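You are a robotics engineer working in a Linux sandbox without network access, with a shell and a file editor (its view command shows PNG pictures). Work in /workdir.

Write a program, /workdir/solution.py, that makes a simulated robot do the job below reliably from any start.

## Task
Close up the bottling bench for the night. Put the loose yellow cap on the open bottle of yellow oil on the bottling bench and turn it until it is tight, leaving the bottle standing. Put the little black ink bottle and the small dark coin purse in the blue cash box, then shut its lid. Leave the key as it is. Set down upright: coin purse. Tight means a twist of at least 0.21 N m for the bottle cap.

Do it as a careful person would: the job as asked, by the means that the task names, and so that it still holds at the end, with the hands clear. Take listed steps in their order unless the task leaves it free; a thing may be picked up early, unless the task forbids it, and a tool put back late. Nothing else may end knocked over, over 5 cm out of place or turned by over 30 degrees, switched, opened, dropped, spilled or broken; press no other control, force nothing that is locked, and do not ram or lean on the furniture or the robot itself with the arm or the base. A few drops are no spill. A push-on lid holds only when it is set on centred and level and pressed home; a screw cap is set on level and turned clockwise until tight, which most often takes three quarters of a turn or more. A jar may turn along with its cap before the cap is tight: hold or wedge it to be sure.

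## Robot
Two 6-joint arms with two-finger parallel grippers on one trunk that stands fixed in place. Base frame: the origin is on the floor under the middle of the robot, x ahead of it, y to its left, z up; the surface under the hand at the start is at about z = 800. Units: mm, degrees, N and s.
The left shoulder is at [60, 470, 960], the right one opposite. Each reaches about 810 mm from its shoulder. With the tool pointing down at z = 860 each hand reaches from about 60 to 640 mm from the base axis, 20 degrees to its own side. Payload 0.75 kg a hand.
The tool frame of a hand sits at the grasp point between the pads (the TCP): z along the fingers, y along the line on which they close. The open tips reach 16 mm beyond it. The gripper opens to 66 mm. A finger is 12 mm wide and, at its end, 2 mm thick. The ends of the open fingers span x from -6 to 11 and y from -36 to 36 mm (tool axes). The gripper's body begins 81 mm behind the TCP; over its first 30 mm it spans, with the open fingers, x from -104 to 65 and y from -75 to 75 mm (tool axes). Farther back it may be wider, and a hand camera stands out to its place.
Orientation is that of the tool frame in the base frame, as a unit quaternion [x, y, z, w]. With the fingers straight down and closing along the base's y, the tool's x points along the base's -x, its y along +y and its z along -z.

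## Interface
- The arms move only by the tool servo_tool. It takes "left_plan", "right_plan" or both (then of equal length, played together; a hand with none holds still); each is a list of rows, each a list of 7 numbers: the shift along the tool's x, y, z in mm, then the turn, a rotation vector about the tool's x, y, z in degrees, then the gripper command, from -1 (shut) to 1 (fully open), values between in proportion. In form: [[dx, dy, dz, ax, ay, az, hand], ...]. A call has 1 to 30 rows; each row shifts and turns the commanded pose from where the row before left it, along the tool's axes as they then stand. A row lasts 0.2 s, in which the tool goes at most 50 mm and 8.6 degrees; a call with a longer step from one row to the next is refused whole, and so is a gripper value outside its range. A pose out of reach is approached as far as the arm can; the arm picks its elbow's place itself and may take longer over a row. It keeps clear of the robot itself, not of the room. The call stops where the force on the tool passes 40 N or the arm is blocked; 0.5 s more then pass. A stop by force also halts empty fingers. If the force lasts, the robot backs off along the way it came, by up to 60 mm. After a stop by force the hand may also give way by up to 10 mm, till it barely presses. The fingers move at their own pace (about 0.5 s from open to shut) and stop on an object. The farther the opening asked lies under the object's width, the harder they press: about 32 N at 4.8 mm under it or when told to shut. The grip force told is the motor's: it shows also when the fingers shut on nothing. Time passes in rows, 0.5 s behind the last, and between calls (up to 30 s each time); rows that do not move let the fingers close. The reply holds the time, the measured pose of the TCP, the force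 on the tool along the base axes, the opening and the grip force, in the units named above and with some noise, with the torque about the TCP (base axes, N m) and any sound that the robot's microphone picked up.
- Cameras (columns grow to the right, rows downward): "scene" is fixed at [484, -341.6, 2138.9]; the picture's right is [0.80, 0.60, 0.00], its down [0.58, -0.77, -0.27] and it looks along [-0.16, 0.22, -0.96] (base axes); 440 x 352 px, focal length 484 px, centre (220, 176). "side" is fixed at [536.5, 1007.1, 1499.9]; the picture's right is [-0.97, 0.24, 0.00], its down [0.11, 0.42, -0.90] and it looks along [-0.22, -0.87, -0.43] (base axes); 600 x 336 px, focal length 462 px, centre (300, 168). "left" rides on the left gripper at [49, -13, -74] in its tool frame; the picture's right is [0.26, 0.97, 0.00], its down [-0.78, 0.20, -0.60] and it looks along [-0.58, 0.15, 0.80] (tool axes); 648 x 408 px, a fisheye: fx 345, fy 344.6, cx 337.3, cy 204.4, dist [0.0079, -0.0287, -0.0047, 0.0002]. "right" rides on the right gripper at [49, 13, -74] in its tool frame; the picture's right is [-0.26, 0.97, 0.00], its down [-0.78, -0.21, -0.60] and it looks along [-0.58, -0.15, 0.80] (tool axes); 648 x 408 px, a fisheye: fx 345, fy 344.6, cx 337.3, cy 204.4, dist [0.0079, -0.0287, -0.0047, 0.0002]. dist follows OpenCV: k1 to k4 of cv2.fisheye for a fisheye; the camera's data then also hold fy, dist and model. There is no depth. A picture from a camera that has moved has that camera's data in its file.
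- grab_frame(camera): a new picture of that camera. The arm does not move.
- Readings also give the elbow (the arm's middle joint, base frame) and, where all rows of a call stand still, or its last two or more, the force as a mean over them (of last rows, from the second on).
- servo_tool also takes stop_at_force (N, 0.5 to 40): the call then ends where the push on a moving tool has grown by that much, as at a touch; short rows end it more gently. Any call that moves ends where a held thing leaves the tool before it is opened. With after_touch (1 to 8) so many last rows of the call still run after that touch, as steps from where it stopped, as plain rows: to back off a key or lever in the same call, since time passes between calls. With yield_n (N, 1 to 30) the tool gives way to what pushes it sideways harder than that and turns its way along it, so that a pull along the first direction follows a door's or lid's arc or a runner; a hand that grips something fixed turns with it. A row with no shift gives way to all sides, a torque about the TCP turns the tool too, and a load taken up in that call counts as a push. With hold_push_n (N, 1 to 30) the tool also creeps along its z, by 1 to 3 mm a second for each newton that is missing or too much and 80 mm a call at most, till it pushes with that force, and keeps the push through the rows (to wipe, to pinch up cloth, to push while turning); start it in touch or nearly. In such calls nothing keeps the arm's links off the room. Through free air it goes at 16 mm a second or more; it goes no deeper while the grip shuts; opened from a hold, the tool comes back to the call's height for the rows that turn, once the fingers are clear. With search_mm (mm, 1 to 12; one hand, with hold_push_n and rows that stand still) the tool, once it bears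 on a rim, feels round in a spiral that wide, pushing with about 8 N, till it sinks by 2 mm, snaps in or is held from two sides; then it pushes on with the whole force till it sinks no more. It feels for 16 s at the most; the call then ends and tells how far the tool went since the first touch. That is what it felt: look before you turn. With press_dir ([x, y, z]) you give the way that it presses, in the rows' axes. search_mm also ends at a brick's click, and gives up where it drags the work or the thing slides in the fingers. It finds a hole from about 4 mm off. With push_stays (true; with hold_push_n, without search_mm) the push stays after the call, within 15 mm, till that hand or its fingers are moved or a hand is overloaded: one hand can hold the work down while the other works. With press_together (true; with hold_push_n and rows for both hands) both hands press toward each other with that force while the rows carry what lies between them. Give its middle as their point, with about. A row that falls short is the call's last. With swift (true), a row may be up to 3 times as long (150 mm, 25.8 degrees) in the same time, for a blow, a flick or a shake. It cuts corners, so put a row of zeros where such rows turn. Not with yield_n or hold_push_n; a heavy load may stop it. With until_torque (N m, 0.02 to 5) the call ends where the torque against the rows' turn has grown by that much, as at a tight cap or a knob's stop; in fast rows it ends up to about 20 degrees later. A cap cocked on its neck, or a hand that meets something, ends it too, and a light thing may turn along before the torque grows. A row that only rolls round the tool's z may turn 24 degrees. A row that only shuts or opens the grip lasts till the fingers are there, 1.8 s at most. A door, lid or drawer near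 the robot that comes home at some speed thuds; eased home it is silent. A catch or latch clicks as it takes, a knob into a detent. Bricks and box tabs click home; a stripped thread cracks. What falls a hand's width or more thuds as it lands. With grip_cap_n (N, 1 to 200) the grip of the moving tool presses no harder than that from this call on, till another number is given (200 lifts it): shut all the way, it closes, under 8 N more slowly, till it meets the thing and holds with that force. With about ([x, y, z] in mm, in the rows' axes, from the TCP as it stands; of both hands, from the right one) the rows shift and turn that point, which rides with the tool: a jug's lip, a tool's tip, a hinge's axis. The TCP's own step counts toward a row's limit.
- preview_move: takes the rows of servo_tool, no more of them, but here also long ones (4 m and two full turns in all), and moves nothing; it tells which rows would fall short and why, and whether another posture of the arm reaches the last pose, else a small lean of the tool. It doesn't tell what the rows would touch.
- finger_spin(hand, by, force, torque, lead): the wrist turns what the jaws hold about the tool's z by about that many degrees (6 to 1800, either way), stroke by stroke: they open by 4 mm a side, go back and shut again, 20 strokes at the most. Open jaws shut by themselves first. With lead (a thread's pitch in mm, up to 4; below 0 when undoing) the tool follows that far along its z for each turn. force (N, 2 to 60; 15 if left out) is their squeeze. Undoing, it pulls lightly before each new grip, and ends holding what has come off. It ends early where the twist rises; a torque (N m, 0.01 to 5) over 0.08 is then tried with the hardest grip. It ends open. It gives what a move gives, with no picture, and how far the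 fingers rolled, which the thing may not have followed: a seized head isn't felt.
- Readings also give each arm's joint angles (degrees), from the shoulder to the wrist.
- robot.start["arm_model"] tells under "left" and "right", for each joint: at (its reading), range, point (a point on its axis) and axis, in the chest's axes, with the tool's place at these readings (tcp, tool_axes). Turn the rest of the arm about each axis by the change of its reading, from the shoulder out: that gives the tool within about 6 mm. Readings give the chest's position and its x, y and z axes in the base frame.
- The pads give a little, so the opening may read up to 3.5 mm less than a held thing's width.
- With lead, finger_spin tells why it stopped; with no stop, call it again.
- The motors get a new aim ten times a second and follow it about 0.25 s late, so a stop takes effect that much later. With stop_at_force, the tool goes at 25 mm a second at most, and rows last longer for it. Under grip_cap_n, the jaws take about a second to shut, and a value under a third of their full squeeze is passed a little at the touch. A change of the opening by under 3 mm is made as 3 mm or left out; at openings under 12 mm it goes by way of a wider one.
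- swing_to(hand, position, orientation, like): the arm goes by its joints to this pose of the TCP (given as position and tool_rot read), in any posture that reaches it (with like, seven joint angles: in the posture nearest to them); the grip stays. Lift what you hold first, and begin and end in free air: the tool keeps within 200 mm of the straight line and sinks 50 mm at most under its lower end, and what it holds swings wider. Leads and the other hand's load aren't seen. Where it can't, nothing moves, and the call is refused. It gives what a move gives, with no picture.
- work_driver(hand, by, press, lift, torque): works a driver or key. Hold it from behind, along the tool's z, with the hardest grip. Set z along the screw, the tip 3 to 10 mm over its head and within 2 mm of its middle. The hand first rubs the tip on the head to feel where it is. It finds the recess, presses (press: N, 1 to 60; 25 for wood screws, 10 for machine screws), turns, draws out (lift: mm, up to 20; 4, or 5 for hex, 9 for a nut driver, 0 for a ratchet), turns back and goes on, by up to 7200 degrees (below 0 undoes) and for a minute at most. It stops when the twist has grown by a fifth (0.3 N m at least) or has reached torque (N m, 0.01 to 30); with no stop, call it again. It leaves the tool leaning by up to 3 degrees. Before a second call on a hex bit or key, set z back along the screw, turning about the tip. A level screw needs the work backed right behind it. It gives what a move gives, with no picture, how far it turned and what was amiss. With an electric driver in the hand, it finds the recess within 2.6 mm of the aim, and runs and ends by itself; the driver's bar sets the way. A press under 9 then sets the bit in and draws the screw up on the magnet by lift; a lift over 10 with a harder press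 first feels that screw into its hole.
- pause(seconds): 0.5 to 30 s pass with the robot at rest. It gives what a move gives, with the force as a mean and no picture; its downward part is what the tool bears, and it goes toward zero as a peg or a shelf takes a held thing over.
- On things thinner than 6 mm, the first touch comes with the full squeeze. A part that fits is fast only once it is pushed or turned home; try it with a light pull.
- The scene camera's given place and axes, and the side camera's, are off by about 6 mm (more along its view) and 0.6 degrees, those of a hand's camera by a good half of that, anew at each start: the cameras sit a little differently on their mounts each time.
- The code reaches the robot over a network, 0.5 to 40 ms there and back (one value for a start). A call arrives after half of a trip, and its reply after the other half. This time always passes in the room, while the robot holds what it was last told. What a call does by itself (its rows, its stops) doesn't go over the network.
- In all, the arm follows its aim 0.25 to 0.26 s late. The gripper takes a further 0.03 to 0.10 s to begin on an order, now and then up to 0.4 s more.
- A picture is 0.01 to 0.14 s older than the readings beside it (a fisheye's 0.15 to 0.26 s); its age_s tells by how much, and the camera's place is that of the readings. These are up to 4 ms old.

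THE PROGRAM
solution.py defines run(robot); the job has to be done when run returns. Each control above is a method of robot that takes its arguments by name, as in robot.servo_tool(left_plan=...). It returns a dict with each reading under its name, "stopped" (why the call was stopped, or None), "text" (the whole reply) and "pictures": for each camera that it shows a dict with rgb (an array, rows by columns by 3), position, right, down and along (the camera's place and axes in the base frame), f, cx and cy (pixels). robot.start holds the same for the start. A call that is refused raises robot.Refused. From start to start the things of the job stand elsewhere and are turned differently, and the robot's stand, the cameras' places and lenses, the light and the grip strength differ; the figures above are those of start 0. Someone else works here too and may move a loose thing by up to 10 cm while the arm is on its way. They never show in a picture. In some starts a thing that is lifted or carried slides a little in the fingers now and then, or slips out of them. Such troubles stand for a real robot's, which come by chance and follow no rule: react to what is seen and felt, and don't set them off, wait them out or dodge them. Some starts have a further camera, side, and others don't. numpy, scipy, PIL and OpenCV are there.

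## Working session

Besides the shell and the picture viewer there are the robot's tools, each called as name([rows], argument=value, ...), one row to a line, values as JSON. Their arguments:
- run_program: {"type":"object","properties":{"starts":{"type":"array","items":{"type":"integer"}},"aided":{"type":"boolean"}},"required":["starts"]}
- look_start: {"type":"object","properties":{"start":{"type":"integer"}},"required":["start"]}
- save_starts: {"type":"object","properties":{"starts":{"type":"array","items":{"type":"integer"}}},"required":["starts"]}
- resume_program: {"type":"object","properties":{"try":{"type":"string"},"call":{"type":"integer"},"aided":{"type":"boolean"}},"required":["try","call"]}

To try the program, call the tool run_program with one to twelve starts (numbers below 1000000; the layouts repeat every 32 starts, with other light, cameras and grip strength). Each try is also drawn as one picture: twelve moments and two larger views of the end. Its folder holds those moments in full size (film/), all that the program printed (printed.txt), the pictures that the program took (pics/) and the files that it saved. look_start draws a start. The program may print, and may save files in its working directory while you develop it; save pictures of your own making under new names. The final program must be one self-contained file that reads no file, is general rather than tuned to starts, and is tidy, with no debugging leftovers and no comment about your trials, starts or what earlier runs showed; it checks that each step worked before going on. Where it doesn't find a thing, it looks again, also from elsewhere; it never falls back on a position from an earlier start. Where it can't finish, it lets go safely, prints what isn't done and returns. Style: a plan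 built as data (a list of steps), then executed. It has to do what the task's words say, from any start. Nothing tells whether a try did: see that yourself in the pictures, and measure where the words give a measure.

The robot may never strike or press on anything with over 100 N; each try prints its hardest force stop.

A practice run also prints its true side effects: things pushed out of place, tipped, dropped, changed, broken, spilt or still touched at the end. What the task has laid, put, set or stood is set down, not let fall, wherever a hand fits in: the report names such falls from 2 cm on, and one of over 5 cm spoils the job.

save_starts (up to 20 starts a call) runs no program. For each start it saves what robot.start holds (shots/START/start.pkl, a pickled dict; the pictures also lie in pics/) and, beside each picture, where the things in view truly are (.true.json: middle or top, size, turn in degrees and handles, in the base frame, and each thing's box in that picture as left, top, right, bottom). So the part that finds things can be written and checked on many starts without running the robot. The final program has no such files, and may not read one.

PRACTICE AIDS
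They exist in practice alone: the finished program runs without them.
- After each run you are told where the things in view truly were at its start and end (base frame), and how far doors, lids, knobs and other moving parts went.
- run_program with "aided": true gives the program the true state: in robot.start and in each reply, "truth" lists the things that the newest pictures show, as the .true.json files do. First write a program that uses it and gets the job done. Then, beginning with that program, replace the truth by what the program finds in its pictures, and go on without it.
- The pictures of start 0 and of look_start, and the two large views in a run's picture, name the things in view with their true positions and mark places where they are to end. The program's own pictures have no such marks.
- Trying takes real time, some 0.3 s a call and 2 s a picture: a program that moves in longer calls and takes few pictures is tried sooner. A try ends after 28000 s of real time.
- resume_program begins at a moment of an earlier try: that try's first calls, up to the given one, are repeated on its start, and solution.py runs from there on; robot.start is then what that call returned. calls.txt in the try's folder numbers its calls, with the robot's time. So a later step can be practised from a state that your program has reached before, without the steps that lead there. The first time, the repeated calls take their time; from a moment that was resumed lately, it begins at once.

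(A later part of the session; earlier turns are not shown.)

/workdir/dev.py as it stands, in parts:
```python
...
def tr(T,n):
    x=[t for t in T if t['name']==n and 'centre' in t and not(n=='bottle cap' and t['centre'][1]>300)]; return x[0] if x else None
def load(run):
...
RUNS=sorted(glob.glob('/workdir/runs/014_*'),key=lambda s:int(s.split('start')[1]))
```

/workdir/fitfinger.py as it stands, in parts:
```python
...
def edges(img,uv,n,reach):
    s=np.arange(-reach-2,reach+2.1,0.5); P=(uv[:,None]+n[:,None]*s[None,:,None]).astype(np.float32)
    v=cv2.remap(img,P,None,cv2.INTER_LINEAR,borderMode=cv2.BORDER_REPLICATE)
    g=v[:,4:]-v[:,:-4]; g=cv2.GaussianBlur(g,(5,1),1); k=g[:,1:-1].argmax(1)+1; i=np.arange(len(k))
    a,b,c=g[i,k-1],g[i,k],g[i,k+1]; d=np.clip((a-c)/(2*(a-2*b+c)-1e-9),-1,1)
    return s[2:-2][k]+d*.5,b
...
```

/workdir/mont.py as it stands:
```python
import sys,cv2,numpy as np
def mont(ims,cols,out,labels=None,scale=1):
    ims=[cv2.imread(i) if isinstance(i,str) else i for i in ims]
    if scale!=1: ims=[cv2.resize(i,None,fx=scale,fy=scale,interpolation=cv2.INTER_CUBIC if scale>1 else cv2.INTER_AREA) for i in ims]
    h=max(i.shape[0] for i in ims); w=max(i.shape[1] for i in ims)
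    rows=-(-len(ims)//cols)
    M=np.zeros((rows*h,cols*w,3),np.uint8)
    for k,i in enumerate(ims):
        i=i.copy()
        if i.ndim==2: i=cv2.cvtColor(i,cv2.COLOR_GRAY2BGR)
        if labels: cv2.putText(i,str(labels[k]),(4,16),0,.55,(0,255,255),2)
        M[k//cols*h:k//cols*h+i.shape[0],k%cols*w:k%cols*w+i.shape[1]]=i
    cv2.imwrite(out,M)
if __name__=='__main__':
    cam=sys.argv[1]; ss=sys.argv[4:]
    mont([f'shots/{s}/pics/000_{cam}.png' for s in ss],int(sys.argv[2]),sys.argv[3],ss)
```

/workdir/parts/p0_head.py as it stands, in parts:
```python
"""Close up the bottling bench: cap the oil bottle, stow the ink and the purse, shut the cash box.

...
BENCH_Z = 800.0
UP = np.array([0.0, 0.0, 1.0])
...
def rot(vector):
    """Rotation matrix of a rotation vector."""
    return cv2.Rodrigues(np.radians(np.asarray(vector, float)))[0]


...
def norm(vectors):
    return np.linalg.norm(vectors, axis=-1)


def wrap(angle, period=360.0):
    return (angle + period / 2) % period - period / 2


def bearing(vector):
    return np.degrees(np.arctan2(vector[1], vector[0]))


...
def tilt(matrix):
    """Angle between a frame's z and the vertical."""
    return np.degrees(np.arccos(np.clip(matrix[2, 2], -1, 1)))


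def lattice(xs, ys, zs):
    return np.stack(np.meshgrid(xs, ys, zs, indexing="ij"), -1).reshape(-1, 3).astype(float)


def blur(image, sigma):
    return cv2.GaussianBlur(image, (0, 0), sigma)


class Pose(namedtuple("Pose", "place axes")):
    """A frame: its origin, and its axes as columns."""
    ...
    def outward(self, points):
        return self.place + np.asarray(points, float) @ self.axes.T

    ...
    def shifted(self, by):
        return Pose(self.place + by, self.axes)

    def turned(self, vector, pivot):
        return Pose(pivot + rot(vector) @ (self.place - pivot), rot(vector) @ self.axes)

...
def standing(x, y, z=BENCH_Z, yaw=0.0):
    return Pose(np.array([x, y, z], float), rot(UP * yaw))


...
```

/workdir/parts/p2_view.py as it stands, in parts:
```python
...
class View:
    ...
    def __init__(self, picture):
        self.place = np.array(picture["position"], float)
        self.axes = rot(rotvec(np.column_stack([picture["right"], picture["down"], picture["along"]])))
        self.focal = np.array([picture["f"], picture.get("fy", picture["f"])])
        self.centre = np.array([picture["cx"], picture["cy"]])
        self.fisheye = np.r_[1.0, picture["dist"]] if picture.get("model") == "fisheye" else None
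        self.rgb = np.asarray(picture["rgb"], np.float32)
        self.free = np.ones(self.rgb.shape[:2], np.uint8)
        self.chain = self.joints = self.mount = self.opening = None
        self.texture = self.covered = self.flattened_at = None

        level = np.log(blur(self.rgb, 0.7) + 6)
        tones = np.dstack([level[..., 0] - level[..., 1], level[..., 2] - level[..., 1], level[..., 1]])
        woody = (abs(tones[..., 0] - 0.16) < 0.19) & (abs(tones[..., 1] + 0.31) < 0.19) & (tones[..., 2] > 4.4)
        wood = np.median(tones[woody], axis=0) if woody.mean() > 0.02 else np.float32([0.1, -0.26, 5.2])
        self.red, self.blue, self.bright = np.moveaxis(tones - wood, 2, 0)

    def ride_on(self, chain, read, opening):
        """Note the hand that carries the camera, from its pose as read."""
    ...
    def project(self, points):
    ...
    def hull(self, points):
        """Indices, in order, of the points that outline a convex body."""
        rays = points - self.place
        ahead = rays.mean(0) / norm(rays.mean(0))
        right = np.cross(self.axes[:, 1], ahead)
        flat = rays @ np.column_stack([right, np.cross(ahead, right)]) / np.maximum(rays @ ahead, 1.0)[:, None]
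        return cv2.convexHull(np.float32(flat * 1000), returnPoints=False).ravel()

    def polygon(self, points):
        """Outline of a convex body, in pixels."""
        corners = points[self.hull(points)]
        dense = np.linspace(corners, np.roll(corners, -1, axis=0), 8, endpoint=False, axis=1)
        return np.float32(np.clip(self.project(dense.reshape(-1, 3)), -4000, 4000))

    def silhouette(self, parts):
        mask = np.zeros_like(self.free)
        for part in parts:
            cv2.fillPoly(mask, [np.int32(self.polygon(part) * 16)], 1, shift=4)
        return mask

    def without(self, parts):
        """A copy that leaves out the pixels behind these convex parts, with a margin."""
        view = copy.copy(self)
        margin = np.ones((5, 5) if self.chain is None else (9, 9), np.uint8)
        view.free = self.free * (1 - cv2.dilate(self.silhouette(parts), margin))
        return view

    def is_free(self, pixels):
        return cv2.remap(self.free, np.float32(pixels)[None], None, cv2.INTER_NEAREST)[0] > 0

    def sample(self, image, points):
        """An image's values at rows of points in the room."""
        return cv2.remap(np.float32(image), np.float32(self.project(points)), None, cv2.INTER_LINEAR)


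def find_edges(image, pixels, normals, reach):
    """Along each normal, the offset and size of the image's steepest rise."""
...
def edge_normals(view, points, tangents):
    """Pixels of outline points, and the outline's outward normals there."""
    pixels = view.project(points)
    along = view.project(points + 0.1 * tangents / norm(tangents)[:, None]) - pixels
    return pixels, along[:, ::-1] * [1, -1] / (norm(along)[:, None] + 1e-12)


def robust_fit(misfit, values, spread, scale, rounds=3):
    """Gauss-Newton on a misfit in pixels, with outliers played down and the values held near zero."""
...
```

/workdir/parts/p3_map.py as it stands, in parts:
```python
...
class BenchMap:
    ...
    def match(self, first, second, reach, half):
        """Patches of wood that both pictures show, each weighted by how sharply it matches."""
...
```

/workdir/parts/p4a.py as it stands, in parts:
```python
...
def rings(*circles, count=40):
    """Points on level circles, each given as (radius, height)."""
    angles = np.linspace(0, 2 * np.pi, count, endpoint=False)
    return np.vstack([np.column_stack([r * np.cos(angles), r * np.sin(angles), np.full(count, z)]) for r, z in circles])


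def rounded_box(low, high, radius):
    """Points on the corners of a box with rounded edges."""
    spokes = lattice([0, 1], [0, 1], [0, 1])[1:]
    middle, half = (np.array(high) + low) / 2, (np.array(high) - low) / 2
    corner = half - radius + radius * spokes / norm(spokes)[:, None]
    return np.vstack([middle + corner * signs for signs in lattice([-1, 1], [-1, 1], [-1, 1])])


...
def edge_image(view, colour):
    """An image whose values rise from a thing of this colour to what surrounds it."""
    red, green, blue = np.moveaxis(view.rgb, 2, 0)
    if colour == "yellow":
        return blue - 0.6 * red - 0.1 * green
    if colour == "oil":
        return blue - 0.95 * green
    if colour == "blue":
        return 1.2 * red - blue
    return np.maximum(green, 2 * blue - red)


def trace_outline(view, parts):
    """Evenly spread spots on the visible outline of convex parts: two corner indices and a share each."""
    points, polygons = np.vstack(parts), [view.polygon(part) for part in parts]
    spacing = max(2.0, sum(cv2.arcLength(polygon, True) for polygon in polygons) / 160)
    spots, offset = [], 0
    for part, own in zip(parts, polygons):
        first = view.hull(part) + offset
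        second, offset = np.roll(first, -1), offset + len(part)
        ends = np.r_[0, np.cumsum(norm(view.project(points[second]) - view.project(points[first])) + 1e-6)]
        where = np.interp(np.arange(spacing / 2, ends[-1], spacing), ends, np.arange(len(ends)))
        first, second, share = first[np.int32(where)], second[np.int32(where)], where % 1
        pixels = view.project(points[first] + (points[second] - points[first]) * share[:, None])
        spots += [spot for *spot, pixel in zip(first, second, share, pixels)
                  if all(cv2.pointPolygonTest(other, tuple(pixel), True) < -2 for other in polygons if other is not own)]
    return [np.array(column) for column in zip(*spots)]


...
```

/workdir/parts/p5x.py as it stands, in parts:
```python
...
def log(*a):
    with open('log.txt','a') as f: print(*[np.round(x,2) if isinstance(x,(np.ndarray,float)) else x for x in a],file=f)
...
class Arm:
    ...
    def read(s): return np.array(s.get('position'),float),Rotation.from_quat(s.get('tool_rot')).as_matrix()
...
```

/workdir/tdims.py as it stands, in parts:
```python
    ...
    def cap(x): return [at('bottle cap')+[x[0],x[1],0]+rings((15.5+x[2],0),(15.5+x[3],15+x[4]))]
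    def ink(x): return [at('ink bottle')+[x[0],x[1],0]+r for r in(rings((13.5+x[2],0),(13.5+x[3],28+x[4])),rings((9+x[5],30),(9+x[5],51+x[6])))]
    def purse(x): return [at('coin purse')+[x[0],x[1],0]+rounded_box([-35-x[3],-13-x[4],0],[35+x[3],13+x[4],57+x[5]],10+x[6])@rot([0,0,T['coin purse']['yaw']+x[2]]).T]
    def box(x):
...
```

```bash
cd /workdir && cat > parts/p4_outline.py <<'E'
# ---------------------------------------------------------------- things

def rings(*circles, count=40):
    """Points on level circles, each given as (radius, height)."""
    angles = np.linspace(0, 2 * np.pi, count, endpoint=False)
    return np.vstack([np.column_stack([r * np.cos(angles), r * np.sin(angles), np.full(count, z)]) for r, z in circles])


def rounded_box(low, high, radius):
    """Points on the corners of a box with rounded edges."""
    spokes = lattice([0, 1], [0, 1], [0, 1])[1:]
    middle, half = (np.array(high) + low) / 2, (np.array(high) - low) / 2
    corner = half - radius + radius * spokes / norm(spokes)[:, None]
    return np.vstack([middle + corner * signs for signs in lattice([-1, 1], [-1, 1], [-1, 1])])


def block(low, high, radius=0.0, frame=standing(0, 0, 0)):
    """A solid to keep clear of: a box whose upright edges are rounded, as (middle, half sizes, radius)."""
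    return frame @ Pose((np.array(high) + low) / 2, np.eye(3)), (np.array(high) - low) / 2, radius


def column(radius, low, high):
    return block([-radius, -radius, low], [radius, radius, high], radius)


def distances(points, solids):
    """Distance of each point from each solid."""
    poses, halves, radii = zip(*solids)
    places, axes = map(np.array, zip(*poses))
    radii = np.array(radii)[:, None]
    beyond = abs((points - places[:, None]) @ axes) - np.array(halves)[:, None]
    beside, above = norm(np.maximum(beyond[..., :2] + radii[..., None], 0)) - radii, beyond[..., 2]
    return np.hypot(np.maximum(beside, 0), np.maximum(above, 0))


class Thing:
    """A thing's shape about the middle of its foot, and its pose.

    Subclasses give the convex parts that show its colour and the solids to keep clear of.
    """

    name = colour = None
    period = 0          # turn about the vertical after which it looks the same; 0 if it is round
    state = None        # a measure that changes its shape, where it has one
    falls = ()          # turns by which it can come to lie after a fall

    def __init__(self, pose=standing(0, 0, 0)):
        self.pose = pose

    def at(self, pose):
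        other = copy.copy(self)
        other.pose = pose
        return other

    def varied(self, values, frame=np.eye(3)):
        """A copy shifted and turned about its middle, along a frame's axes, and with its state changed."""
        other = self.at(self.pose.turned(frame @ values[3:6], self.middle()).shifted(frame @ values[:3]))
        other.state = self.state and self.state + values[6]
        return other

    def rested(self, height=BENCH_Z):
        return self.at(self.pose.shifted(UP * (height - np.vstack(self.parts())[:, 2].min())))

    def middle(self):
        return self.pose.outward(self.shape()[0].mean(0))

    def parts(self):
        return [self.pose.outward(part) for part in self.shape()]

    def solids(self):
        return [(self.pose @ pose, half, radius) for pose, half, radius in self.bulk()]


class Cap(Thing):
    name, colour, width, grip_height = "bottle cap", "yellow", 31.0, 8.0
    falls = ([180, 0, 0], [90, 0, 0])
    SHAPE = [rings((15.5, 0.5), (15.6, 14.5))]

    def shape(self):
        return self.SHAPE

    def bulk(self):
        return [column(15.5, 0, 15)]


class Ink(Thing):
    name, colour, width, grip_height = "ink bottle", "dark", 26.5, 20.0
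    falls = ([90, 0, 0],)
    SHAPE = [rings((12.5, 0), (13, 26)), rings((8.7, 24), (8.7, 51))]

    def shape(self):
        return self.SHAPE

    def bulk(self):
        return [column(13.5, 0, 36), column(9, 36, 51)]


class Purse(Thing):
    name, colour, width, grip_height, period = "coin purse", "dark", 26.0, 38.0, 180
    falls = ([90, 0, 0],)
    SHAPE = [rounded_box([-34.4, -12.5, 0], [34.4, 12.5, 56.5], 9.5)]

    def shape(self):
        return self.SHAPE

    def bulk(self):
        return [block([-35, -13, 0], [35, 13, 65], 5)]


class Bottle(Thing):
    """The oil is what shows; the state is its depth."""

    name, colour, width, grip_height, state = "oil bottle", "oil", 29.0, 218.0, 147.0
    HEIGHT = 224.0

    def shape(self):
        return [rings((28, 4), (28, self.state))]

    def bulk(self):
        return [column(31, 0, 185), column(22, 185, 200), column(15.5, 200, 240)]


class CashBox(Thing):
    """x runs along the hinge and y from the lock to the hinge; the state is the lid's angle."""

    name, colour, period, state = "cash box", "blue", 360, 80.0
    FLOOR = 4.0
    BODY, LID = rounded_box([-125, -82, 0], [125, 82, 55], 1), rounded_box([-125, -170, 0], [125, -2, 29], 5)

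    def hinge(self):
        """The lid's frame in that of the box."""
        return Pose(np.array([0.0, 86.0, 55.0]), rot([-self.state, 0, 0]))

    def shape(self):
        return [self.BODY, self.hinge().outward(self.LID)]

    def bulk(self):
        walls = [block([-125, -84, 0], [125, -80, 58]), block([-125, 80, 0], [125, 90, 58]),
                 block([-125, -84, 0], [-121, 84, 58]), block([121, -84, 0], [125, 84, 58])]
        floor, lock_and_key = block([-125, -84, 0], [125, 84, self.FLOOR]), block([-18, -112, 16], [18, -60, 52])
        lid_hook_and_handle = [([-125, -171, 0], [125, 0, 29]), ([-10, -168, -25], [10, -145, 0]),
                               ([-50, -110, 29], [50, -60, 38])]
        return walls + [floor, lock_and_key] + [block(*corners, frame=self.hinge()) for corners in lid_hook_and_handle]


# ---------------------------------------------------------------- finding things

def colour_mask(view, colour):
    red, blue, bright = view.red, view.blue, view.bright
    if colour == "yellow":
        return (blue < -0.4) & (red > 0.01) & (bright > -1.1)
    if colour == "oil":
        return (blue + 3 * red < -0.17) & (blue < -0.08) & (abs(red) < 0.13) & (bright > -0.9)
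    if colour == "blue":
        return (blue - red > 0.6) & (blue > 0.42)
    return (bright < -0.85) & (blue - red < 0.5) & (red > -0.2)


def edge_image(view, colour):
    """An image whose values rise from a thing of this colour to what surrounds it."""
    red, green, blue = np.moveaxis(view.rgb, 2, 0)
    if colour == "yellow":
        return blue - 0.6 * red - 0.1 * green
    if colour == "oil":
        return 100 * np.clip(view.blue + 3 * view.red, -0.6, 0.05)
    if colour == "blue":
        return 1.2 * red - blue
    return np.maximum(green, 2 * blue - red)


def trace_outline(view, parts):
    """Evenly spread spots on the visible outline of convex parts: two corner indices and a share each."""
    points, polygons = np.vstack(parts), [view.polygon(part) for part in parts]
    spacing = max(2.0, sum(cv2.arcLength(polygon, True) for polygon in polygons) / 160)
    spots, offset = [], 0
    for part, own in zip(parts, polygons):
        first = view.hull(part) + offset
        second, offset = np.roll(first, -1), offset + len(part)
        ends = np.r_[0, np.cumsum(norm(view.project(points[second]) - view.project(points[first])) + 1e-6)]
        where = np.interp(np.arange(spacing / 2, ends[-1], spacing), ends, np.arange(len(ends)))
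        first, second, share = first[np.int32(where)], second[np.int32(where)], where % 1
        pixels = view.project(points[first] + (points[second] - points[first]) * share[:, None])
        spots += [spot for *spot, pixel in zip(first, second, share, pixels)
                  if all(cv2.pointPolygonTest(other, tuple(pixel), True) < -2 for other in polygons if other is not own)]
    return [np.array(each) for each in zip(*spots)]


def fit_outline(views, thing, spread, reaches, frame=np.eye(3)):
    """The thing, varied within the spread till its outline lies on the pictures' edges.

    Edges are sought within each reach in turn. Also gives the share of the visible outline that found its edge.
    """
    basis = np.eye(7)[np.flatnonzero(spread)]
    values, support = np.zeros(len(basis)), 0.0
    images = [edge_image(view, thing.colour) for view in views]
    for reach in reaches:
        parts, sightings = thing.varied(values @ basis, frame).parts(), []
        points = np.vstack(parts)
        for view, image in zip(views, images):
            outline = trace_outline(view, parts)
            if not outline:
                continue
            first, second, share = outline
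            tangents = points[second] - points[first]
            pixels, normals = edge_normals(view, points[first] + tangents * share[:, None], tangents)
            span = np.clip(round(reach * view.focal[0] / norm(points.mean(0) - view.place)), 2, 30)
            offsets, rises = find_edges(image, pixels, normals, span)
            found = pixels + normals * offsets[:, None]
            visible = view.is_free(pixels) & view.is_free(found - 2 * normals) & view.is_free(found + 2 * normals)
            weights = visible * np.clip((rises - 3) / 12, 0, 1) * 2 / max(span, 3)
            sightings.append((view, first, second, share[:, None], found, normals * weights[:, None], visible))
        if not sightings:
            break

        def misfit(guess):
            moved = np.vstack(thing.varied(guess @ basis, frame).parts())
            return np.concatenate([((view.project(moved[a] + (moved[b] - moved[a]) * share) - found) * normals).sum(1)
                                   for view, a, b, share, found, normals, _ in sightings])

        values = robust_fit(misfit, values, basis @ spread, 1.2)[0]
        strong = np.concatenate([norm(sighting[5]) > 0 for sighting in sightings])
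        support = (strong & (abs(misfit(values)) < 1)).sum() / max(sum(s[6].sum() for s in sightings), 10)
    return thing.varied(values @ basis, frame), support


def views_of(thing, views, others):
    """The pictures that show some of a thing, less what other things hide of it."""
    points, shown = np.vstack(thing.parts()), []
    for view in views:
        if view.is_free(view.project(points)).any():
            rays = np.linspace(points[::9], view.place, 60, endpoint=False)[1:].reshape(-1, 3)
            view = view.without([part for other in others if distances(rays, other.solids()).min() < 3
                                 for part in other.parts()])
            shown += [view] if view.is_free(view.project(points)).mean() > 0.15 else []
    return shown


def likeness(views, thing):
    """Up to 1, by how far a thing's colour fills its outline and ends there."""
    total, weight = 0.0, 0.15
    for view in views:
        inside, coloured = view.silhouette(thing.parts()), colour_mask(view, thing.colour)
        margin = int(np.clip(np.sqrt(inside.sum()) / 4, 2, 12))
        around = cv2.dilate(inside, np.ones((2 * margin + 1,) * 2, np.uint8)) - inside
        filled, spilled = ((coloured * area * view.free).sum() / ((area * view.free).sum() + 3) for area in (inside, around))
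        share = view.is_free(view.project(np.vstack(thing.parts()))).mean()
        total, weight = total + share * (filled - spilled), weight + share
    return total / weight


def colour_spots(views, thing, near, radius, count):
    """Places within a radius where the pictures agree on a patch of a thing's colour and size."""
    size = np.sqrt(np.prod(np.ptp(np.vstack(thing.parts()), axis=0)[:2]))
    xs, ys = (np.arange(middle - radius, middle + radius, size / 8) for middle in near[:2])
    grid = lattice(xs[(xs > 150) & (xs < 850)], ys, [thing.middle()[2]]).reshape(-1, len(ys), 3)
    votes = np.zeros(grid.shape[:2], np.float32)
    for view in views:
        seen = view.sample(np.dstack([colour_mask(view, thing.colour) * view.free, view.free]), grid)
        inner, outer = blur(seen, 2.2), blur(seen, 9)
        votes += np.maximum(inner[..., 0] - outer[..., 0] / (outer[..., 1] + 0.01), 0)
    peaks = (votes == cv2.dilate(votes, np.ones((9, 9), np.uint8))) & (votes > 0.1)
    return grid[peaks][np.argsort(-votes[peaks])[:count]]


def best_fill(views, thing, spot):
    """The place near a spot, and the turn, at which most of a thing shows its colour."""
    middle, size = thing.middle(), np.ptp(np.vstack(thing.parts()), axis=0)[:2].max()
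    points = np.vstack([part.mean(0) + share * (part[::5] - part.mean(0)) for part in thing.parts() for share in (0.5, 0.9)])
    period = thing.period if tilt(thing.pose.axes) % 180 < 1 else 360
    places = spot + lattice(*[np.linspace(-0.4, 0.4, 11) * size] * 2, [0])
    yaws = np.arange(0, max(period, 1), 10)
    trials = np.vstack([places[:, None] + (points - middle) @ rot(UP * yaw).T for yaw in yaws])
    fill = sum(view.sample(blur(np.float32(colour_mask(view, thing.colour) - 0.7) * view.free, 2), trials).sum(1)
               for view in views)
    turn, place = divmod(fill.argmax(), len(places))
    return thing.at(thing.pose.turned(UP * yaws[turn], middle).shifted(places[place] - middle))


def refine(views, thing, others, reach):
    """Fit a resting thing to the pictures; also gives a score, near 1 if it is there and None if it is out of sight."""
    views = views_of(thing, views, others)
    if not views:
        return thing, None
    turns = thing.period or tilt(thing.pose.axes) % 180 > 1
    spread = [reach, reach, 0, 0, 0, 10 if turns else 0, 10 if thing.state else 0]
    thing, support = fit_outline(views, thing, spread, np.geomspace(reach, 2, 4))
    return thing, support * likeness(views, thing)


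def search(views, thing, others, near, radius):
    """The best match for a resting thing within a radius, and its score."""
    size = np.ptp(np.vstack(thing.parts()), axis=0)[:2].max()
    spots = colour_spots(views, thing, near, radius, 2 if size > 100 else 8)
    found = [refine(views, best_fill(views, thing, spot), others, 5 + size / 10) for spot in spots]
    taken = [solid for other in others for solid in other.solids()]
    found = [(each, score) for each, score in found if score and not (taken and distances(each.middle()[None], taken).min() < 1)]
    return max(found + [(thing, 0.0)], key=lambda match: match[1])


E
cat > t4.py <<'E'
from dev import *
_ref=refine; ALL=[]
def refine(*a):
    r=_ref(*a); ALL.append(r); return r
for run in RUNS:
    T,V,ch=load(run); known=[]; print(run)
    if len(sys.argv)>1: V=eval(sys.argv[1])
    for K in(CashBox,Bottle,Cap,Purse,Ink):
        t0=time.process_time(); ALL.clear(); th,s=search(V,K().rested(),known,np.array([450,0]),650); t=tr(T,K.name)
        if s>.25: known.append(th)
        e=th.pose.place[:2]-t['centre'][:2]; wrong=max([(round(s1,2),np.round(x.pose.place[:2]).tolist()) for x,s1 in ALL if s1 and norm(x.pose.place[:2]-t['centre'][:2])>20]+[(0,)])
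        print(f'  {K.name:11s}',e,round(wrap(bearing(th.pose.axes[:,0])-t['yaw'],K.period or 1e-3),1),th.state and round(th.state,1),'score %.2f'%s,'wrong',*wrong,'t %.1f'%(time.process_time()-t0),'BAD'*int(norm(e)>15))
E
python3 t4.py
```

```text
/workdir/runs/014_start0
  cash box    [-1.2  0.8] -0.2 75.4 score 0.60 wrong 0 t 0.5 
  oil bottle  [0.77 0.36] 0.0 151.0 score 0.68 wrong 0 t 1.1 
  bottle cap  [-0.76  1.57] 0.0 None score 0.65 wrong 0 t 0.8 
  coin purse  [ 202.95 -750.72] 82.5 None score 0.17 wrong 0 t 1.2 BAD
  ink bottle  [-0.43  1.15] 0.0 None score 0.57 wrong 0 t 1.4 
/workdir/runs/014_start2
  cash box    [-3.67 -0.33] -0.3 76.0 score 0.64 wrong 0 t 0.8 
  oil bottle  [-0.59 -0.18] -0.0 157.7 score 0.45 wrong 0 t 1.1 
  bottle cap  [-2.91 -1.27] 0.0 None score 0.68 wrong 0 t 0.9 
  coin purse  [-1.7  -0.24] -0.0 None score 0.77 wrong 0 t 1.2 
  ink bottle  [-1.92 -0.62] 0.0 None score 0.56 wrong 0 t 1.0 
/workdir/runs/014_start5
  cash box    [-0.14  2.71] 0.6 76.0 score 0.67 wrong 0 t 0.6 
  oil bottle  [3.42 2.86] -0.0 150.3 score 0.62 wrong 0 t 1.4 
  bottle cap  [1.8  2.56] 0.0 None score 0.78 wrong 0 t 1.2 
  coin purse  [-0.24  2.96] 0.0 None score 0.74 wrong 0 t 2.0 
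  ink bottle  [-0.36  3.19] 0.0 None score 0.60 wrong 0 t 1.6 
/workdir/runs/014_start6
  cash box    [-1.95 -0.62] 0.2 75.5 score 0.68 wrong 0 t 0.5 
  oil bottle  [-0.06 -2.82] 0.0 151.4 score 0.52 wrong 0 t 1.0 
  bottle cap  [-1.15 -1.06] 0.0 None score 0.72 wrong 0 t 0.8 
  coin purse  [-1.22 -1.31] -0.4 None score 0.53 wrong 0 t 1.0 
  ink bottle  [-1.27 -1.11] 0.0 None score 0.57 wrong 0 t 0.8 
/workdir/runs/014_start8
  cash box    [-5.58 -4.  ] -0.4 76.1 score 0.74 wrong 0 t 0.8 
  oil bottle  [-5.04 -2.33] 0.0 159.6 score 0.54 wrong 0 t 1.1 
  bottle cap  [-4.82 -3.04] 0.0 None score 0.72 wrong 0 t 0.6 
  coin purse  [-5.97 -2.84] 0.5 None score 0.78 wrong 0 t 1.2 
  ink bottle  [-5.92 -2.76] 0.0 None score 0.60 wrong 0 t 0.9 
/workdir/runs/014_start11
  cash box    [4.96 1.03] 0.1 76.1 score 0.67 wrong 0 t 0.7 
  oil bottle  [ 5.28 -2.57] -0.0 159.4 score 0.64 wrong 0 t 0.7 
  bottle cap  [ 4.75 -1.64] 0.0 None score 0.84 wrong 0 t 0.7 
  coin purse  [5.05 1.02] 0.7 None score 0.65 wrong 0 t 1.1 
  ink bottle  [5.48 0.79] 0.0 None score 0.62 wrong 0 t 1.0 
/workdir/runs/014_start16
  cash box    [4.55 2.25] 0.0 75.6 score 0.71 wrong 0 t 1.2 
  oil bottle  [3.83 0.56] 0.0 158.7 score 0.63 wrong 0 t 1.6 
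  bottle cap  [3.93 1.77] 0.0 None score 0.76 wrong 0 t 1.3 
  coin purse  [4.11 2.54] 0.5 None score 0.76 wrong 0 t 1.5 
  ink bottle  [4.27 2.73] 0.0 None score 0.62 wrong 0 t 1.1 
/workdir/runs/014_start23
  cash box    [-51.84   1.46] 22.7 73.6 score 0.16 wrong 0 t 0.4 BAD
  oil bottle  [-3.84 -6.06] -0.0 153.9 score 0.49 wrong 0 t 0.8 
  bottle cap  [-4.37 -3.28] 0.0 None score 0.56 wrong 0 t 0.7 
  coin purse  [-1.89 -1.17] -0.5 None score 0.66 wrong 0 t 1.1 
  ink bottle  [-2.   -2.24] 0.0 None score 0.34 wrong 0 t 0.9 
/workdir/runs/014_start29
  cash box    [ 2.93 -1.03] -0.5 75.8 score 0.74 wrong 0 t 0.4 
  oil bottle  [ 2.9  -1.16] -0.0 152.6 score 0.55 wrong 0 t 1.0 
  bottle cap  [ 3.46 -1.83] 0.0 None score 0.74 wrong 0 t 0.8 
  coin purse  [ 2.44 -1.04] 0.5 None score 0.66 wrong 0 t 1.3 
  ink bottle  [ 2.47 -0.81] 0.0 None score 0.60 wrong 0 t 1.5 
/workdir/runs/014_start30
  cash box    [2.06 2.06] 0.7 76.3 score 0.66 wrong 0 t 0.8 
  oil bottle  [2.04 1.77] 0.0 157.7 score 0.58 wrong 0 t 1.3 
  bottle cap  [2.92 1.82] 0.0 None score 0.67 wrong 0 t 1.0 
  coin purse  [134.12 -90.97] -5.6 None score 0.55 wrong 0 t 1.1 BAD
  ink bottle  [0.81 3.07] 0.0 None score 0.64 wrong 0 t 1.1 
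```

```bash
cd /workdir && sed -i 's/^for run in RUNS:/import dev; dev.refine=refine\nfor run in RUNS:/' t4.py && cat >> dev.py <<'E'
def draw(v,things,scale=1,mask=None):
    im=np.uint8(v.rgb[...,::-1]).copy()
    if mask: im[colour_mask(v,mask)&(v.free>0)]//=2; im[...,2][colour_mask(v,mask)&(v.free>0)]+=120
    im=cv2.resize(im,None,fx=scale,fy=scale,interpolation=cv2.INTER_CUBIC)
    for t in things:
        for p in t.parts(): cv2.polylines(im,[np.int32(((v.polygon(p)+.5)*scale-.5)*16)],True,(0,255,0),1,cv2.LINE_AA,4)
    return im
def truthing(T,K): t=tr(T,K.name); return K(standing(*t['centre'][:2],yaw=t['yaw']))
E
cat > t5.py <<'E'
from dev import *
ims=[]
for k,K in((0,Purse),(7,CashBox),(9,Purse)):
    T,V,ch=load(RUNS[k]); t=truthing(T,K); W=views_of(t,V,[]); print(len(W),refine(V,t,[],10)[1],colour_spots(V,t,np.array([450,0]),650,8),t.middle())
    ims+=([draw(v,[t],mask=K.colour) for v in W]+[np.zeros((9,9,3),np.uint8)]*4)[:4]
mont(ims,4,'v/a.png',scale=.75)
E
python3 t5.py
```

```text
2 0.7058681897020219 [[ 810.92 -346.14  828.25]
 [ 805.08 -404.57  828.25]
 [ 448.62  232.36  828.25]
 [ 618.08 -638.31  828.25]
 [ 775.86  384.29  828.25]
 [ 507.06  144.71  828.25]
 [ 495.37 -626.63  828.25]
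 [ 787.54  431.04  828.25]] [278.   117.   828.25]
11 0.6789608327005533 [[413.21   1.54 827.5 ]] [395.   34.  827.5]
4 0.3611912818311528 [[ 822.41 -481.47  828.25]
 [ 844.88 -374.74  828.25]
 [ 496.59    1.65  828.25]
 [ 446.03  187.03  828.25]
 [ 434.79   12.88  828.25]
 [ 648.26 -290.47  828.25]
 [ 519.06  -71.38  828.25]
 [ 777.47  338.71  828.25]] [299.    93.   828.25]
```

View /workdir/v/a.png

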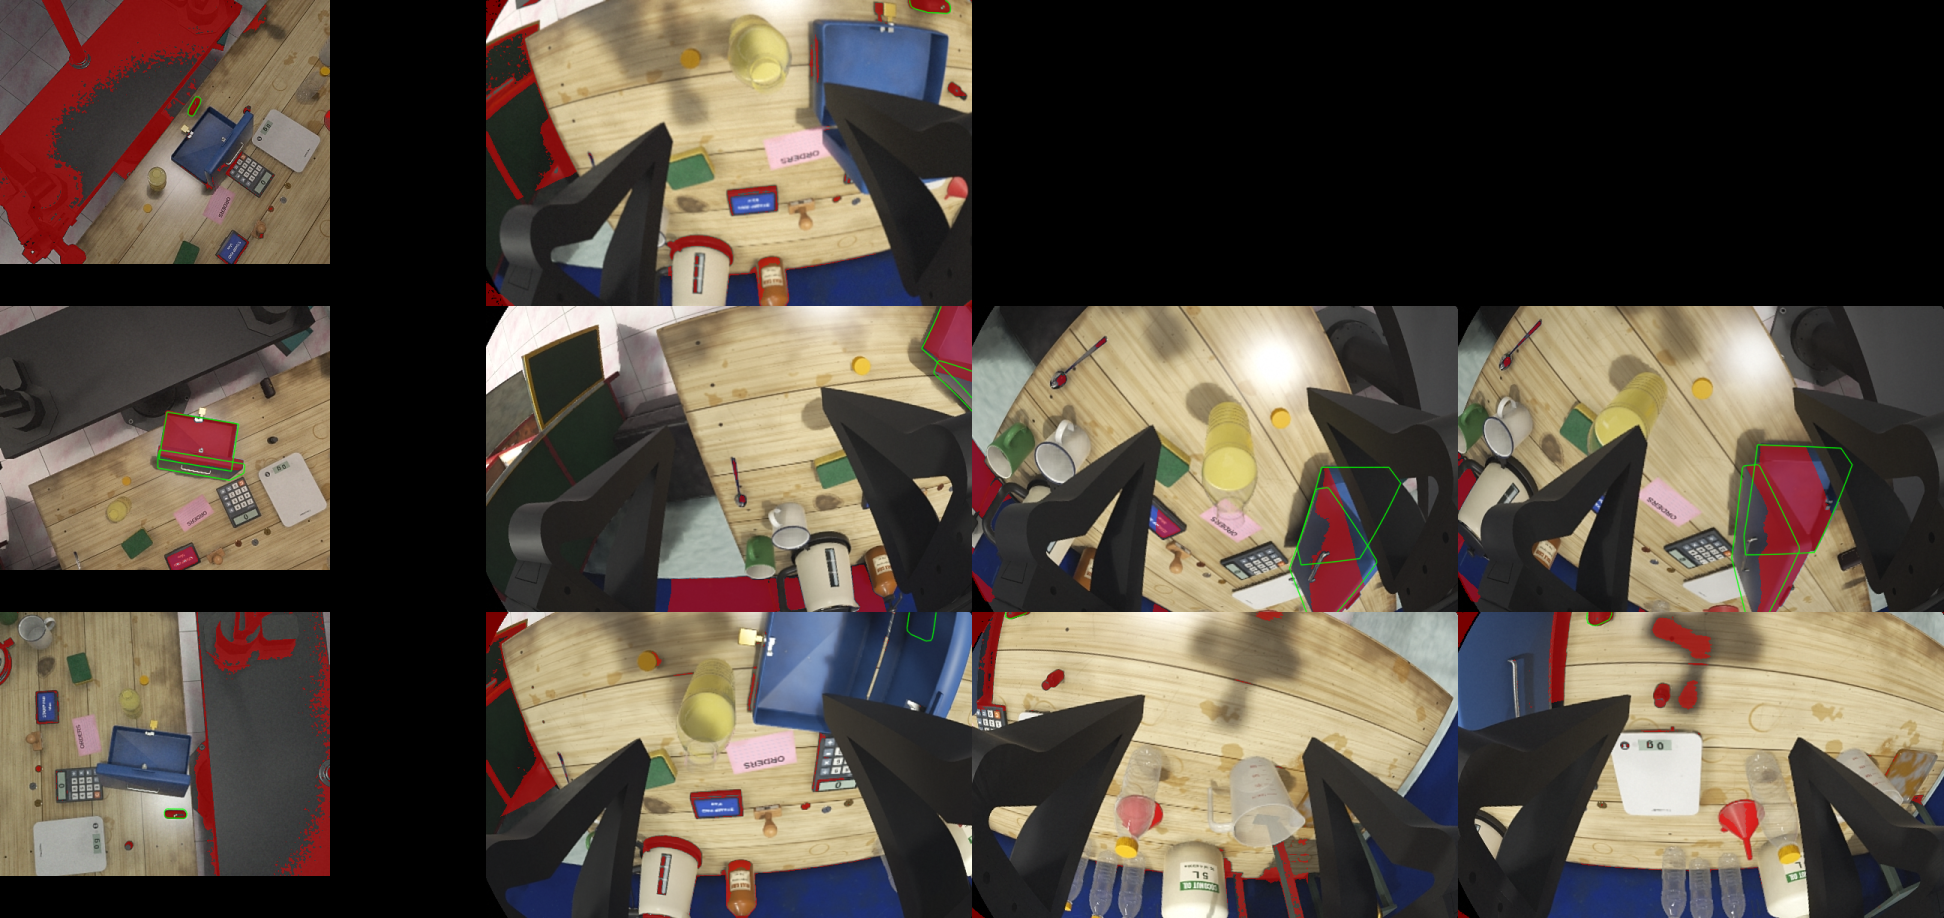

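```bash
cd /workdir && cat > t6.py <<'E'
from dev import *
for run in RUNS:
    T,V,ch=load(run); t=refine(V,truthing(T,CashBox),[],10)[0]; out=[]
    for v in views_of(t,V,[])[:4]:
        m=cv2.erode(v.silhouette(t.parts())*v.free,np.ones((5,5)))>0; d=(v.blue-v.red)
        fing=(v.free==0); a=np.log(v.rgb[...,2]+6)-np.log(v.rgb[...,0]+6)
        out.append(f'{np.percentile(d[m],[5,15,50])} {np.percentile(v.blue[m],[5,15])} off {np.median(d-a):.2f} f {np.median(d[fing]) if fing.any() else 0:.2f}')
    print(run[-7:],' | '.join(out))
E
python3 t6.py
```

```text
_start0 [0.33 0.5  0.82] [0.27 0.38] off 0.43 f 0.00 | [-0.23  0.15  0.97] [-0.26  0.1 ] off 0.35 f 0.31 | [0.56 0.68 0.78] [0.41 0.46] off 0.35 f 0.29 | [0.65 0.75 1.02] [0.43 0.5 ] off 0.36 f 0.30
_start2 [0.26 0.46 0.72] [0.22 0.35] off 0.34 f 0.00 | [0.69 0.9  1.01] [0.46 0.57] off 0.36 f 0.32 | [0.57 0.66 0.76] [0.45 0.48] off 0.36 f 0.30 | [0.74 0.81 1.04] [0.5  0.54] off 0.38 f 0.31
_start5 [0.28 0.45 0.76] [0.22 0.35] off 0.38 f 0.00 | [0.85 0.97 1.07] [0.57 0.63] off 0.46 f 0.36 | [0.17 0.26 0.69] [0.17 0.23] off 0.42 f 0.31 | [0.26 0.41 0.91] [0.23 0.34] off 0.43 f 0.32
_start6 [0.31 0.66 0.78] [0.24 0.46] off 0.42 f 0.00 | [0.56 0.8  1.06] [0.43 0.55] off 0.33 f 0.32 | [0.66 0.82 1.01] [0.46 0.55] off 0.30 f 0.30 | [0.74 0.84 1.02] [0.51 0.55] off 0.31 f 0.33
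_start8 [0.41 0.71 0.82] [0.31 0.49] off 0.38 f 0.00 | [0.69 0.84 1.07] [0.47 0.54] off 0.32 f 0.32 | [0.73 0.89 1.03] [0.49 0.6 ] off 0.33 f 0.35 | [0.4  0.61 0.87] [0.29 0.43] off 0.34 f 0.32
start11 [0.27 0.6  0.74] [0.21 0.43] off 0.38 f 0.00 | [0.62 0.64 0.71] [0.42 0.44] off 0.32 f 0.30 | [0.62 0.67 0.83] [0.41 0.45] off 0.33 f 0.32 | [-0.27  0.14  0.8 ] [-0.3   0.08] off 0.33 f 0.33
start16 [0.23 0.42 0.71] [0.24 0.35] off 0.39 f 0.00 | [0.51 0.88 1.04] [0.36 0.57] off 0.35 f 0.33 | [0.54 0.84 1.06] [0.43 0.56] off 0.34 f 0.29 | [0.61 0.82 1.01] [0.46 0.54] off 0.33 f 0.28
start23 [0.29 0.49 0.76] [0.23 0.38] off 0.46 f 0.00 | [0.3  0.73 0.99] [0.28 0.5 ] off 0.34 f 0.31 | [0.47 0.53 0.73] [0.35 0.4 ] off 0.36 f 0.31 | [0.33 0.45 0.89] [0.28 0.36] off 0.36 f 0.32
start29 [0.28 0.44 0.75] [0.27 0.36] off 0.35 f 0.00 | [0.78 0.9  1.06] [0.52 0.58] off 0.34 f 0.39 | [0.67 0.78 0.97] [0.45 0.51] off 0.33 f 0.37 | [0.73 0.82 0.98] [0.47 0.52] off 0.31 f 0.35
start30 [0.34 0.6  0.87] [0.26 0.44] off 0.37 f 0.00 | [-0.26  0.21  0.96] [-0.29  0.13] off 0.33 f 0.31 | [0.84 0.89 0.99] [0.56 0.59] off 0.33 f 0.30 | [-0.24 -0.2   0.89] [-0.28 -0.23] off 0.34 f 0.32
```

```bash
cd /workdir && python3 - <<'E'
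s=open('parts/p2_view.py').read()
s=s.replace("""        self.red, self.blue, self.bright = np.moveaxis(tones - wood, 2, 0)
""","""        self.red, self.blue, self.bright = np.moveaxis(tones - wood, 2, 0)
        self.cold = level[..., 2] - level[..., 0]
""")
open('parts/p2_view.py','w').write(s)
s=open('parts/p4_outline.py').read()
s=s.replace("return (blue - red > 0.6) & (blue > 0.42)","return (view.cold > 0.12) & (blue > 0.35)")
s=s.replace("""    votes = np.zeros(grid.shape[:2], np.float32)
""","""    votes, voters = 0.0, 1.0
""")
s=s.replace("""        votes += np.maximum(inner[..., 0] - outer[..., 0] / (outer[..., 1] + 0.01), 0)
    peaks = (votes == cv2.dilate(votes, np.ones((9, 9), np.uint8))) & (votes > 0.1)
""","""        votes = votes + np.maximum(inner[..., 0] - inner[..., 1] * outer[..., 0] / (outer[..., 1] + 0.01), 0)
        voters = voters + inner[..., 1]
    votes = votes / voters ** 0.7
    peaks = (votes == cv2.dilate(votes, np.ones((9, 9), np.uint8))) & (votes > 0.05)
""")
s=s.replace("xs < 850","xs < 780").replace("2 if size > 100 else 8","2 if size > 100 else 12")
s=s.replace("""    found = [(each, score) for each, score in found if score and not (taken and distances(each.middle()[None], taken).min() < 1)]
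""","""    found = [(each, score) for each, score in found if score and not (taken and distances(each.core(0.7), taken).min() == 0)]
""")
s=s.replace("""    points = np.vstack([part.mean(0) + share * (part[::5] - part.mean(0)) for part in thing.parts() for share in (0.5, 0.9)])
""","""    points = np.vstack([thing.core(0.5), thing.core(0.9)])
""")
s=s.replace("""    def solids(self):
        return [(self""","""    def core(self, share):
        \"\"\"Points inside, this share of the way from each part's middle to its surface.\"\"\"
        return np.vstack([part.mean(0) + share * (part[::5] - part.mean(0)) for part in self.parts()])

    def solids(self):
        return [(self""")
open('parts/p4_outline.py','w').write(s)
E
python3 t4.py | grep -v runs | sort -s -k1,2 | cut -c1-120; python3 t4.py 'V[:1]' | grep -v runs | sort -s -k1,2 | awk '/BAD/ || $0 ~ /score 0.[0-3]/'
```

```text
  bottle cap  [-0.76  1.57] 0.0 None score 0.65 wrong 0.09 [300.0, 31.0] t 1.3 
  bottle cap  [-2.91 -1.27] 0.0 None score 0.68 wrong 0.04 [554.0, -375.0] t 1.2 
  bottle cap  [1.8  2.56] 0.0 None score 0.78 wrong 0.04 [659.0, -268.0] t 1.5 
  bottle cap  [-1.15 -1.06] 0.0 None score 0.72 wrong 0.06 [656.0, -373.0] t 1.0 
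  bottle cap  [-4.82 -3.04] 0.0 None score 0.72 wrong 0.1 [411.0, -37.0] t 0.8 
  bottle cap  [ 4.75 -1.64] 0.0 None score 0.84 wrong 0.11 [403.0, 141.0] t 0.9 
  bottle cap  [3.93 1.77] 0.0 None score 0.76 wrong 0.07 [611.0, -370.0] t 1.4 
  bottle cap  [-4.36 -3.27] 0.0 None score 0.80 wrong 0.03 [616.0, -341.0] t 1.0 
  bottle cap  [ 3.46 -1.83] 0.0 None score 0.74 wrong 0.05 [348.0, 11.0] t 1.2 
  bottle cap  [2.92 1.82] 0.0 None score 0.67 wrong 0.02 [783.0, 449.0] t 1.0 
  cash box    [-1.2  0.8] -0.2 75.4 score 0.63 wrong 0.0 [640.0, -617.0] t 1.0 
  cash box    [-2.48  0.06] 0.1 75.8 score 0.67 wrong 0.04 [785.0, -305.0] t 1.0 
  cash box    [-0.14  2.71] 0.6 76.0 score 0.69 wrong 0.01 [876.0, 602.0] t 1.0 
  cash box    [-1.95 -0.62] 0.2 75.5 score 0.72 wrong -0.0 [855.0, -725.0] t 0.8 
  cash box    [-5.86 -3.55] -0.6 76.0 score 0.78 wrong 0.01 [862.0, -259.0] t 0.7 
  cash box    [4.96 1.03] 0.1 76.1 score 0.70 wrong 0.04 [851.0, -219.0] t 0.8 
  cash box    [4.55 2.25] 0.0 75.6 score 0.74 wrong 0 t 1.0 
  cash box    [-3.71 -2.51] -0.4 76.2 score 0.71 wrong 0.01 [850.0, -131.0] t 0.8 
  cash box    [ 2.93 -1.03] -0.5 75.8 score 0.77 wrong 0 t 0.9 
  cash box    [2.05 2.05] 0.7 76.3 score 0.65 wrong -0.0 [826.0, -220.0] t 0.9 
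  coin purse  [-0.27  0.03] 0.2 None score 0.71 wrong 0.34 [490.0, 135.0] t 2.3 
  coin purse  [-1.7  -0.24] -0.0 None score 0.77 wrong 0.41 [457.0, 90.0] t 2.2 
  coin purse  [-0.24  2.96] 0.0 None score 0.74 wrong 0.15 [569.0, 283.0] t 2.1 
  coin purse  [-1.22 -1.31] -0.4 None score 0.53 wrong 0.32 [173.0, 554.0] t 1.6 
  coin purse  [-5.97 -2.84] 0.5 None score 0.78 wrong 0.57 [455.0, 161.0] t 1.9 
  coin purse  [5.05 1.02] 0.7 None score 0.65 wrong 0.14 [526.0, 283.0] t 2.2 
  coin purse  [4.11 2.54] 0.5 None score 0.76 wrong 0.33 [181.0, -471.0] t 2.2 
  coin purse  [-1.89 -1.17] -0.5 None score 0.66 wrong 0.17 [784.0, 475.0] t 1.9 
  coin purse  [ 2.43 -1.04] 0.5 None score 0.66 wrong 0.28 [181.0, -484.0] t 2.0 
  coin purse  [134.15 -90.98] -5.7 None score 0.55 wrong 0.55 [433.0, 2.0] t 1.8 BAD
  ink bottle  [-0.43  1.15] 0.0 None score 0.57 wrong 0.42 [513.0, 134.0] t 2.0 
  ink bottle  [-1.92 -0.62] 0.0 None score 0.56 wrong 0.45 [453.0, 108.0] t 1.8 
  ink bottle  [-0.36  3.19] 0.0 None score 0.60 wrong 0.09 [665.0, -586.0] t 1.7 
  ink bottle  [-1.27 -1.11] 0.0 None score 0.57 wrong 0.25 [547.0, 66.0] t 1.3 
  ink bottle  [-5.92 -2.76] 0.0 None score 0.60 wrong 0.3 [466.0, 161.0] t 1.6 
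  ink bottle  [5.48 0.79] 0.0 None score 0.62 wrong 0.15 [182.0, -565.0] t 1.7 
  ink bottle  [4.27 2.73] 0.0 None score 0.62 wrong 0.33 [568.0, 86.0] t 1.7 
  ink bottle  [-2.   -2.23] 0.0 None score 0.57 wrong 0.11 [715.0, -142.0] t 1.6 
  ink bottle  [ 2.47 -0.81] 0.0 None score 0.60 wrong 0.24 [571.0, 117.0] t 1.5 
  ink bottle  [0.81 3.07] 0.0 None score 0.64 wrong 0.49 [324.0, 91.0] t 1.9 
  oil bottle  [0.77 0.36] 0.0 151.0 score 0.68 wrong 0.02 [351.0, -293.0] t 1.1 
  oil bottle  [-0.46 -0.11] -0.0 157.5 score 0.47 wrong 0.01 [532.0, -420.0] t 1.2 
  oil bottle  [3.42 2.86] -0.0 150.2 score 0.62 wrong 0.01 [314.0, 103.0] t 1.0 
  oil bottle  [-0.09 -2.35] 0.0 152.1 score 0.52 wrong 0.01 [636.0, -387.0] t 1.2 
  oil bottle  [-5.04 -2.33] 0.0 159.6 score 0.54 wrong 0.02 [377.0, -62.0] t 0.9 
  oil bottle  [ 5.27 -2.56] -0.0 159.4 score 0.64 wrong 0.01 [413.0, -243.0] t 0.8 
  oil bottle  [3.83 0.56] 0.0 158.7 score 0.63 wrong 0.01 [599.0, -419.0] t 1.3 
  oil bottle  [-3.98 -6.03] -0.0 154.1 score 0.64 wrong 0.02 [422.0, -268.0] t 0.8 
  oil bottle  [ 2.9  -1.16] -0.0 152.6 score 0.55 wrong 0.01 [407.0, -263.0] t 0.9 
  oil bottle  [2.03 1.9 ] 0.0 157.5 score 0.58 wrong 0.02 [331.0, -166.0] t 1.0 
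  bottle cap  [238.02 862.12] 0.0 None score 0.62 wrong 0.62 [608.0, 562.0] t 0.0 BAD
  bottle cap  [264.2  832.68] 0.0 None score 0.78 wrong 0.78 [734.0, 483.0] t 0.0 BAD
  cash box    [-28.18  -5.14] -0.8 84.6 score 0.53 wrong 0.53 [343.0, -25.0] t 0.0 BAD
  cash box    [-30.65  -0.69] -0.1 85.9 score 0.52 wrong 0.52 [414.0, -44.0] t 0.0 BAD
  cash box    [ -1.18 -29.62] -0.1 85.2 score 0.59 wrong 0.59 [388.0, 19.0] t 0.1 BAD
  cash box    [-0.79 33.54] 0.6 87.2 score 0.48 wrong 0.48 [404.0, 86.0] t 0.1 BAD
  cash box    [-38.31   2.21] -0.1 78.4 score 0.32 wrong 0.32 [422.0, -28.0] t 0.0 BAD
  coin purse  [-142.53 -564.35] -7.1 None score 0.36 wrong 0.36 [180.0, -471.0] t 0.3 BAD
  ink bottle  [-280.57  354.81] 0.0 None score 0.32 wrong 0.32 [169.0, 585.0] t 0.2 BAD
  ink bottle  [-1.91 -0.51] 0.0 None score 0.31 wrong 0.18 [170.0, -232.0] t 0.3 
  ink bottle  [-0.5   3.11] 0.0 None score 0.31 wrong 0.24 [667.0, -587.0] t 0.3 
  ink bottle  [-1.22 -1.17] 0.0 None score 0.17 wrong 0.12 [324.0, -592.0] t 0.2 
  ink bottle  [-250.25  386.64] 0.0 None score 0.35 wrong 0.35 [250.0, 617.0] t 0.2 BAD
  ink bottle  [-318.99 -607.61] 0.0 None score 0.13 wrong 0.13 [182.0, 247.0] t 0.1 BAD
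  ink bottle  [-177.06  -61.19] 0.0 None score 0.58 wrong 0.58 [323.0, 119.0] t 0.3 BAD
  ink bottle  [  93.5  -874.59] 0.0 None score 0.29 wrong 0.29 [594.0, -595.0] t 0.2 BAD
  ink bottle  [-168.93  310.81] 0.0 None score 0.50 wrong 0.5 [331.0, 591.0] t 0.3 BAD
  ink bottle  [1.08 3.66] 0.0 None score 0.19 wrong 0.17 [182.0, 245.0] t 0.3 
```

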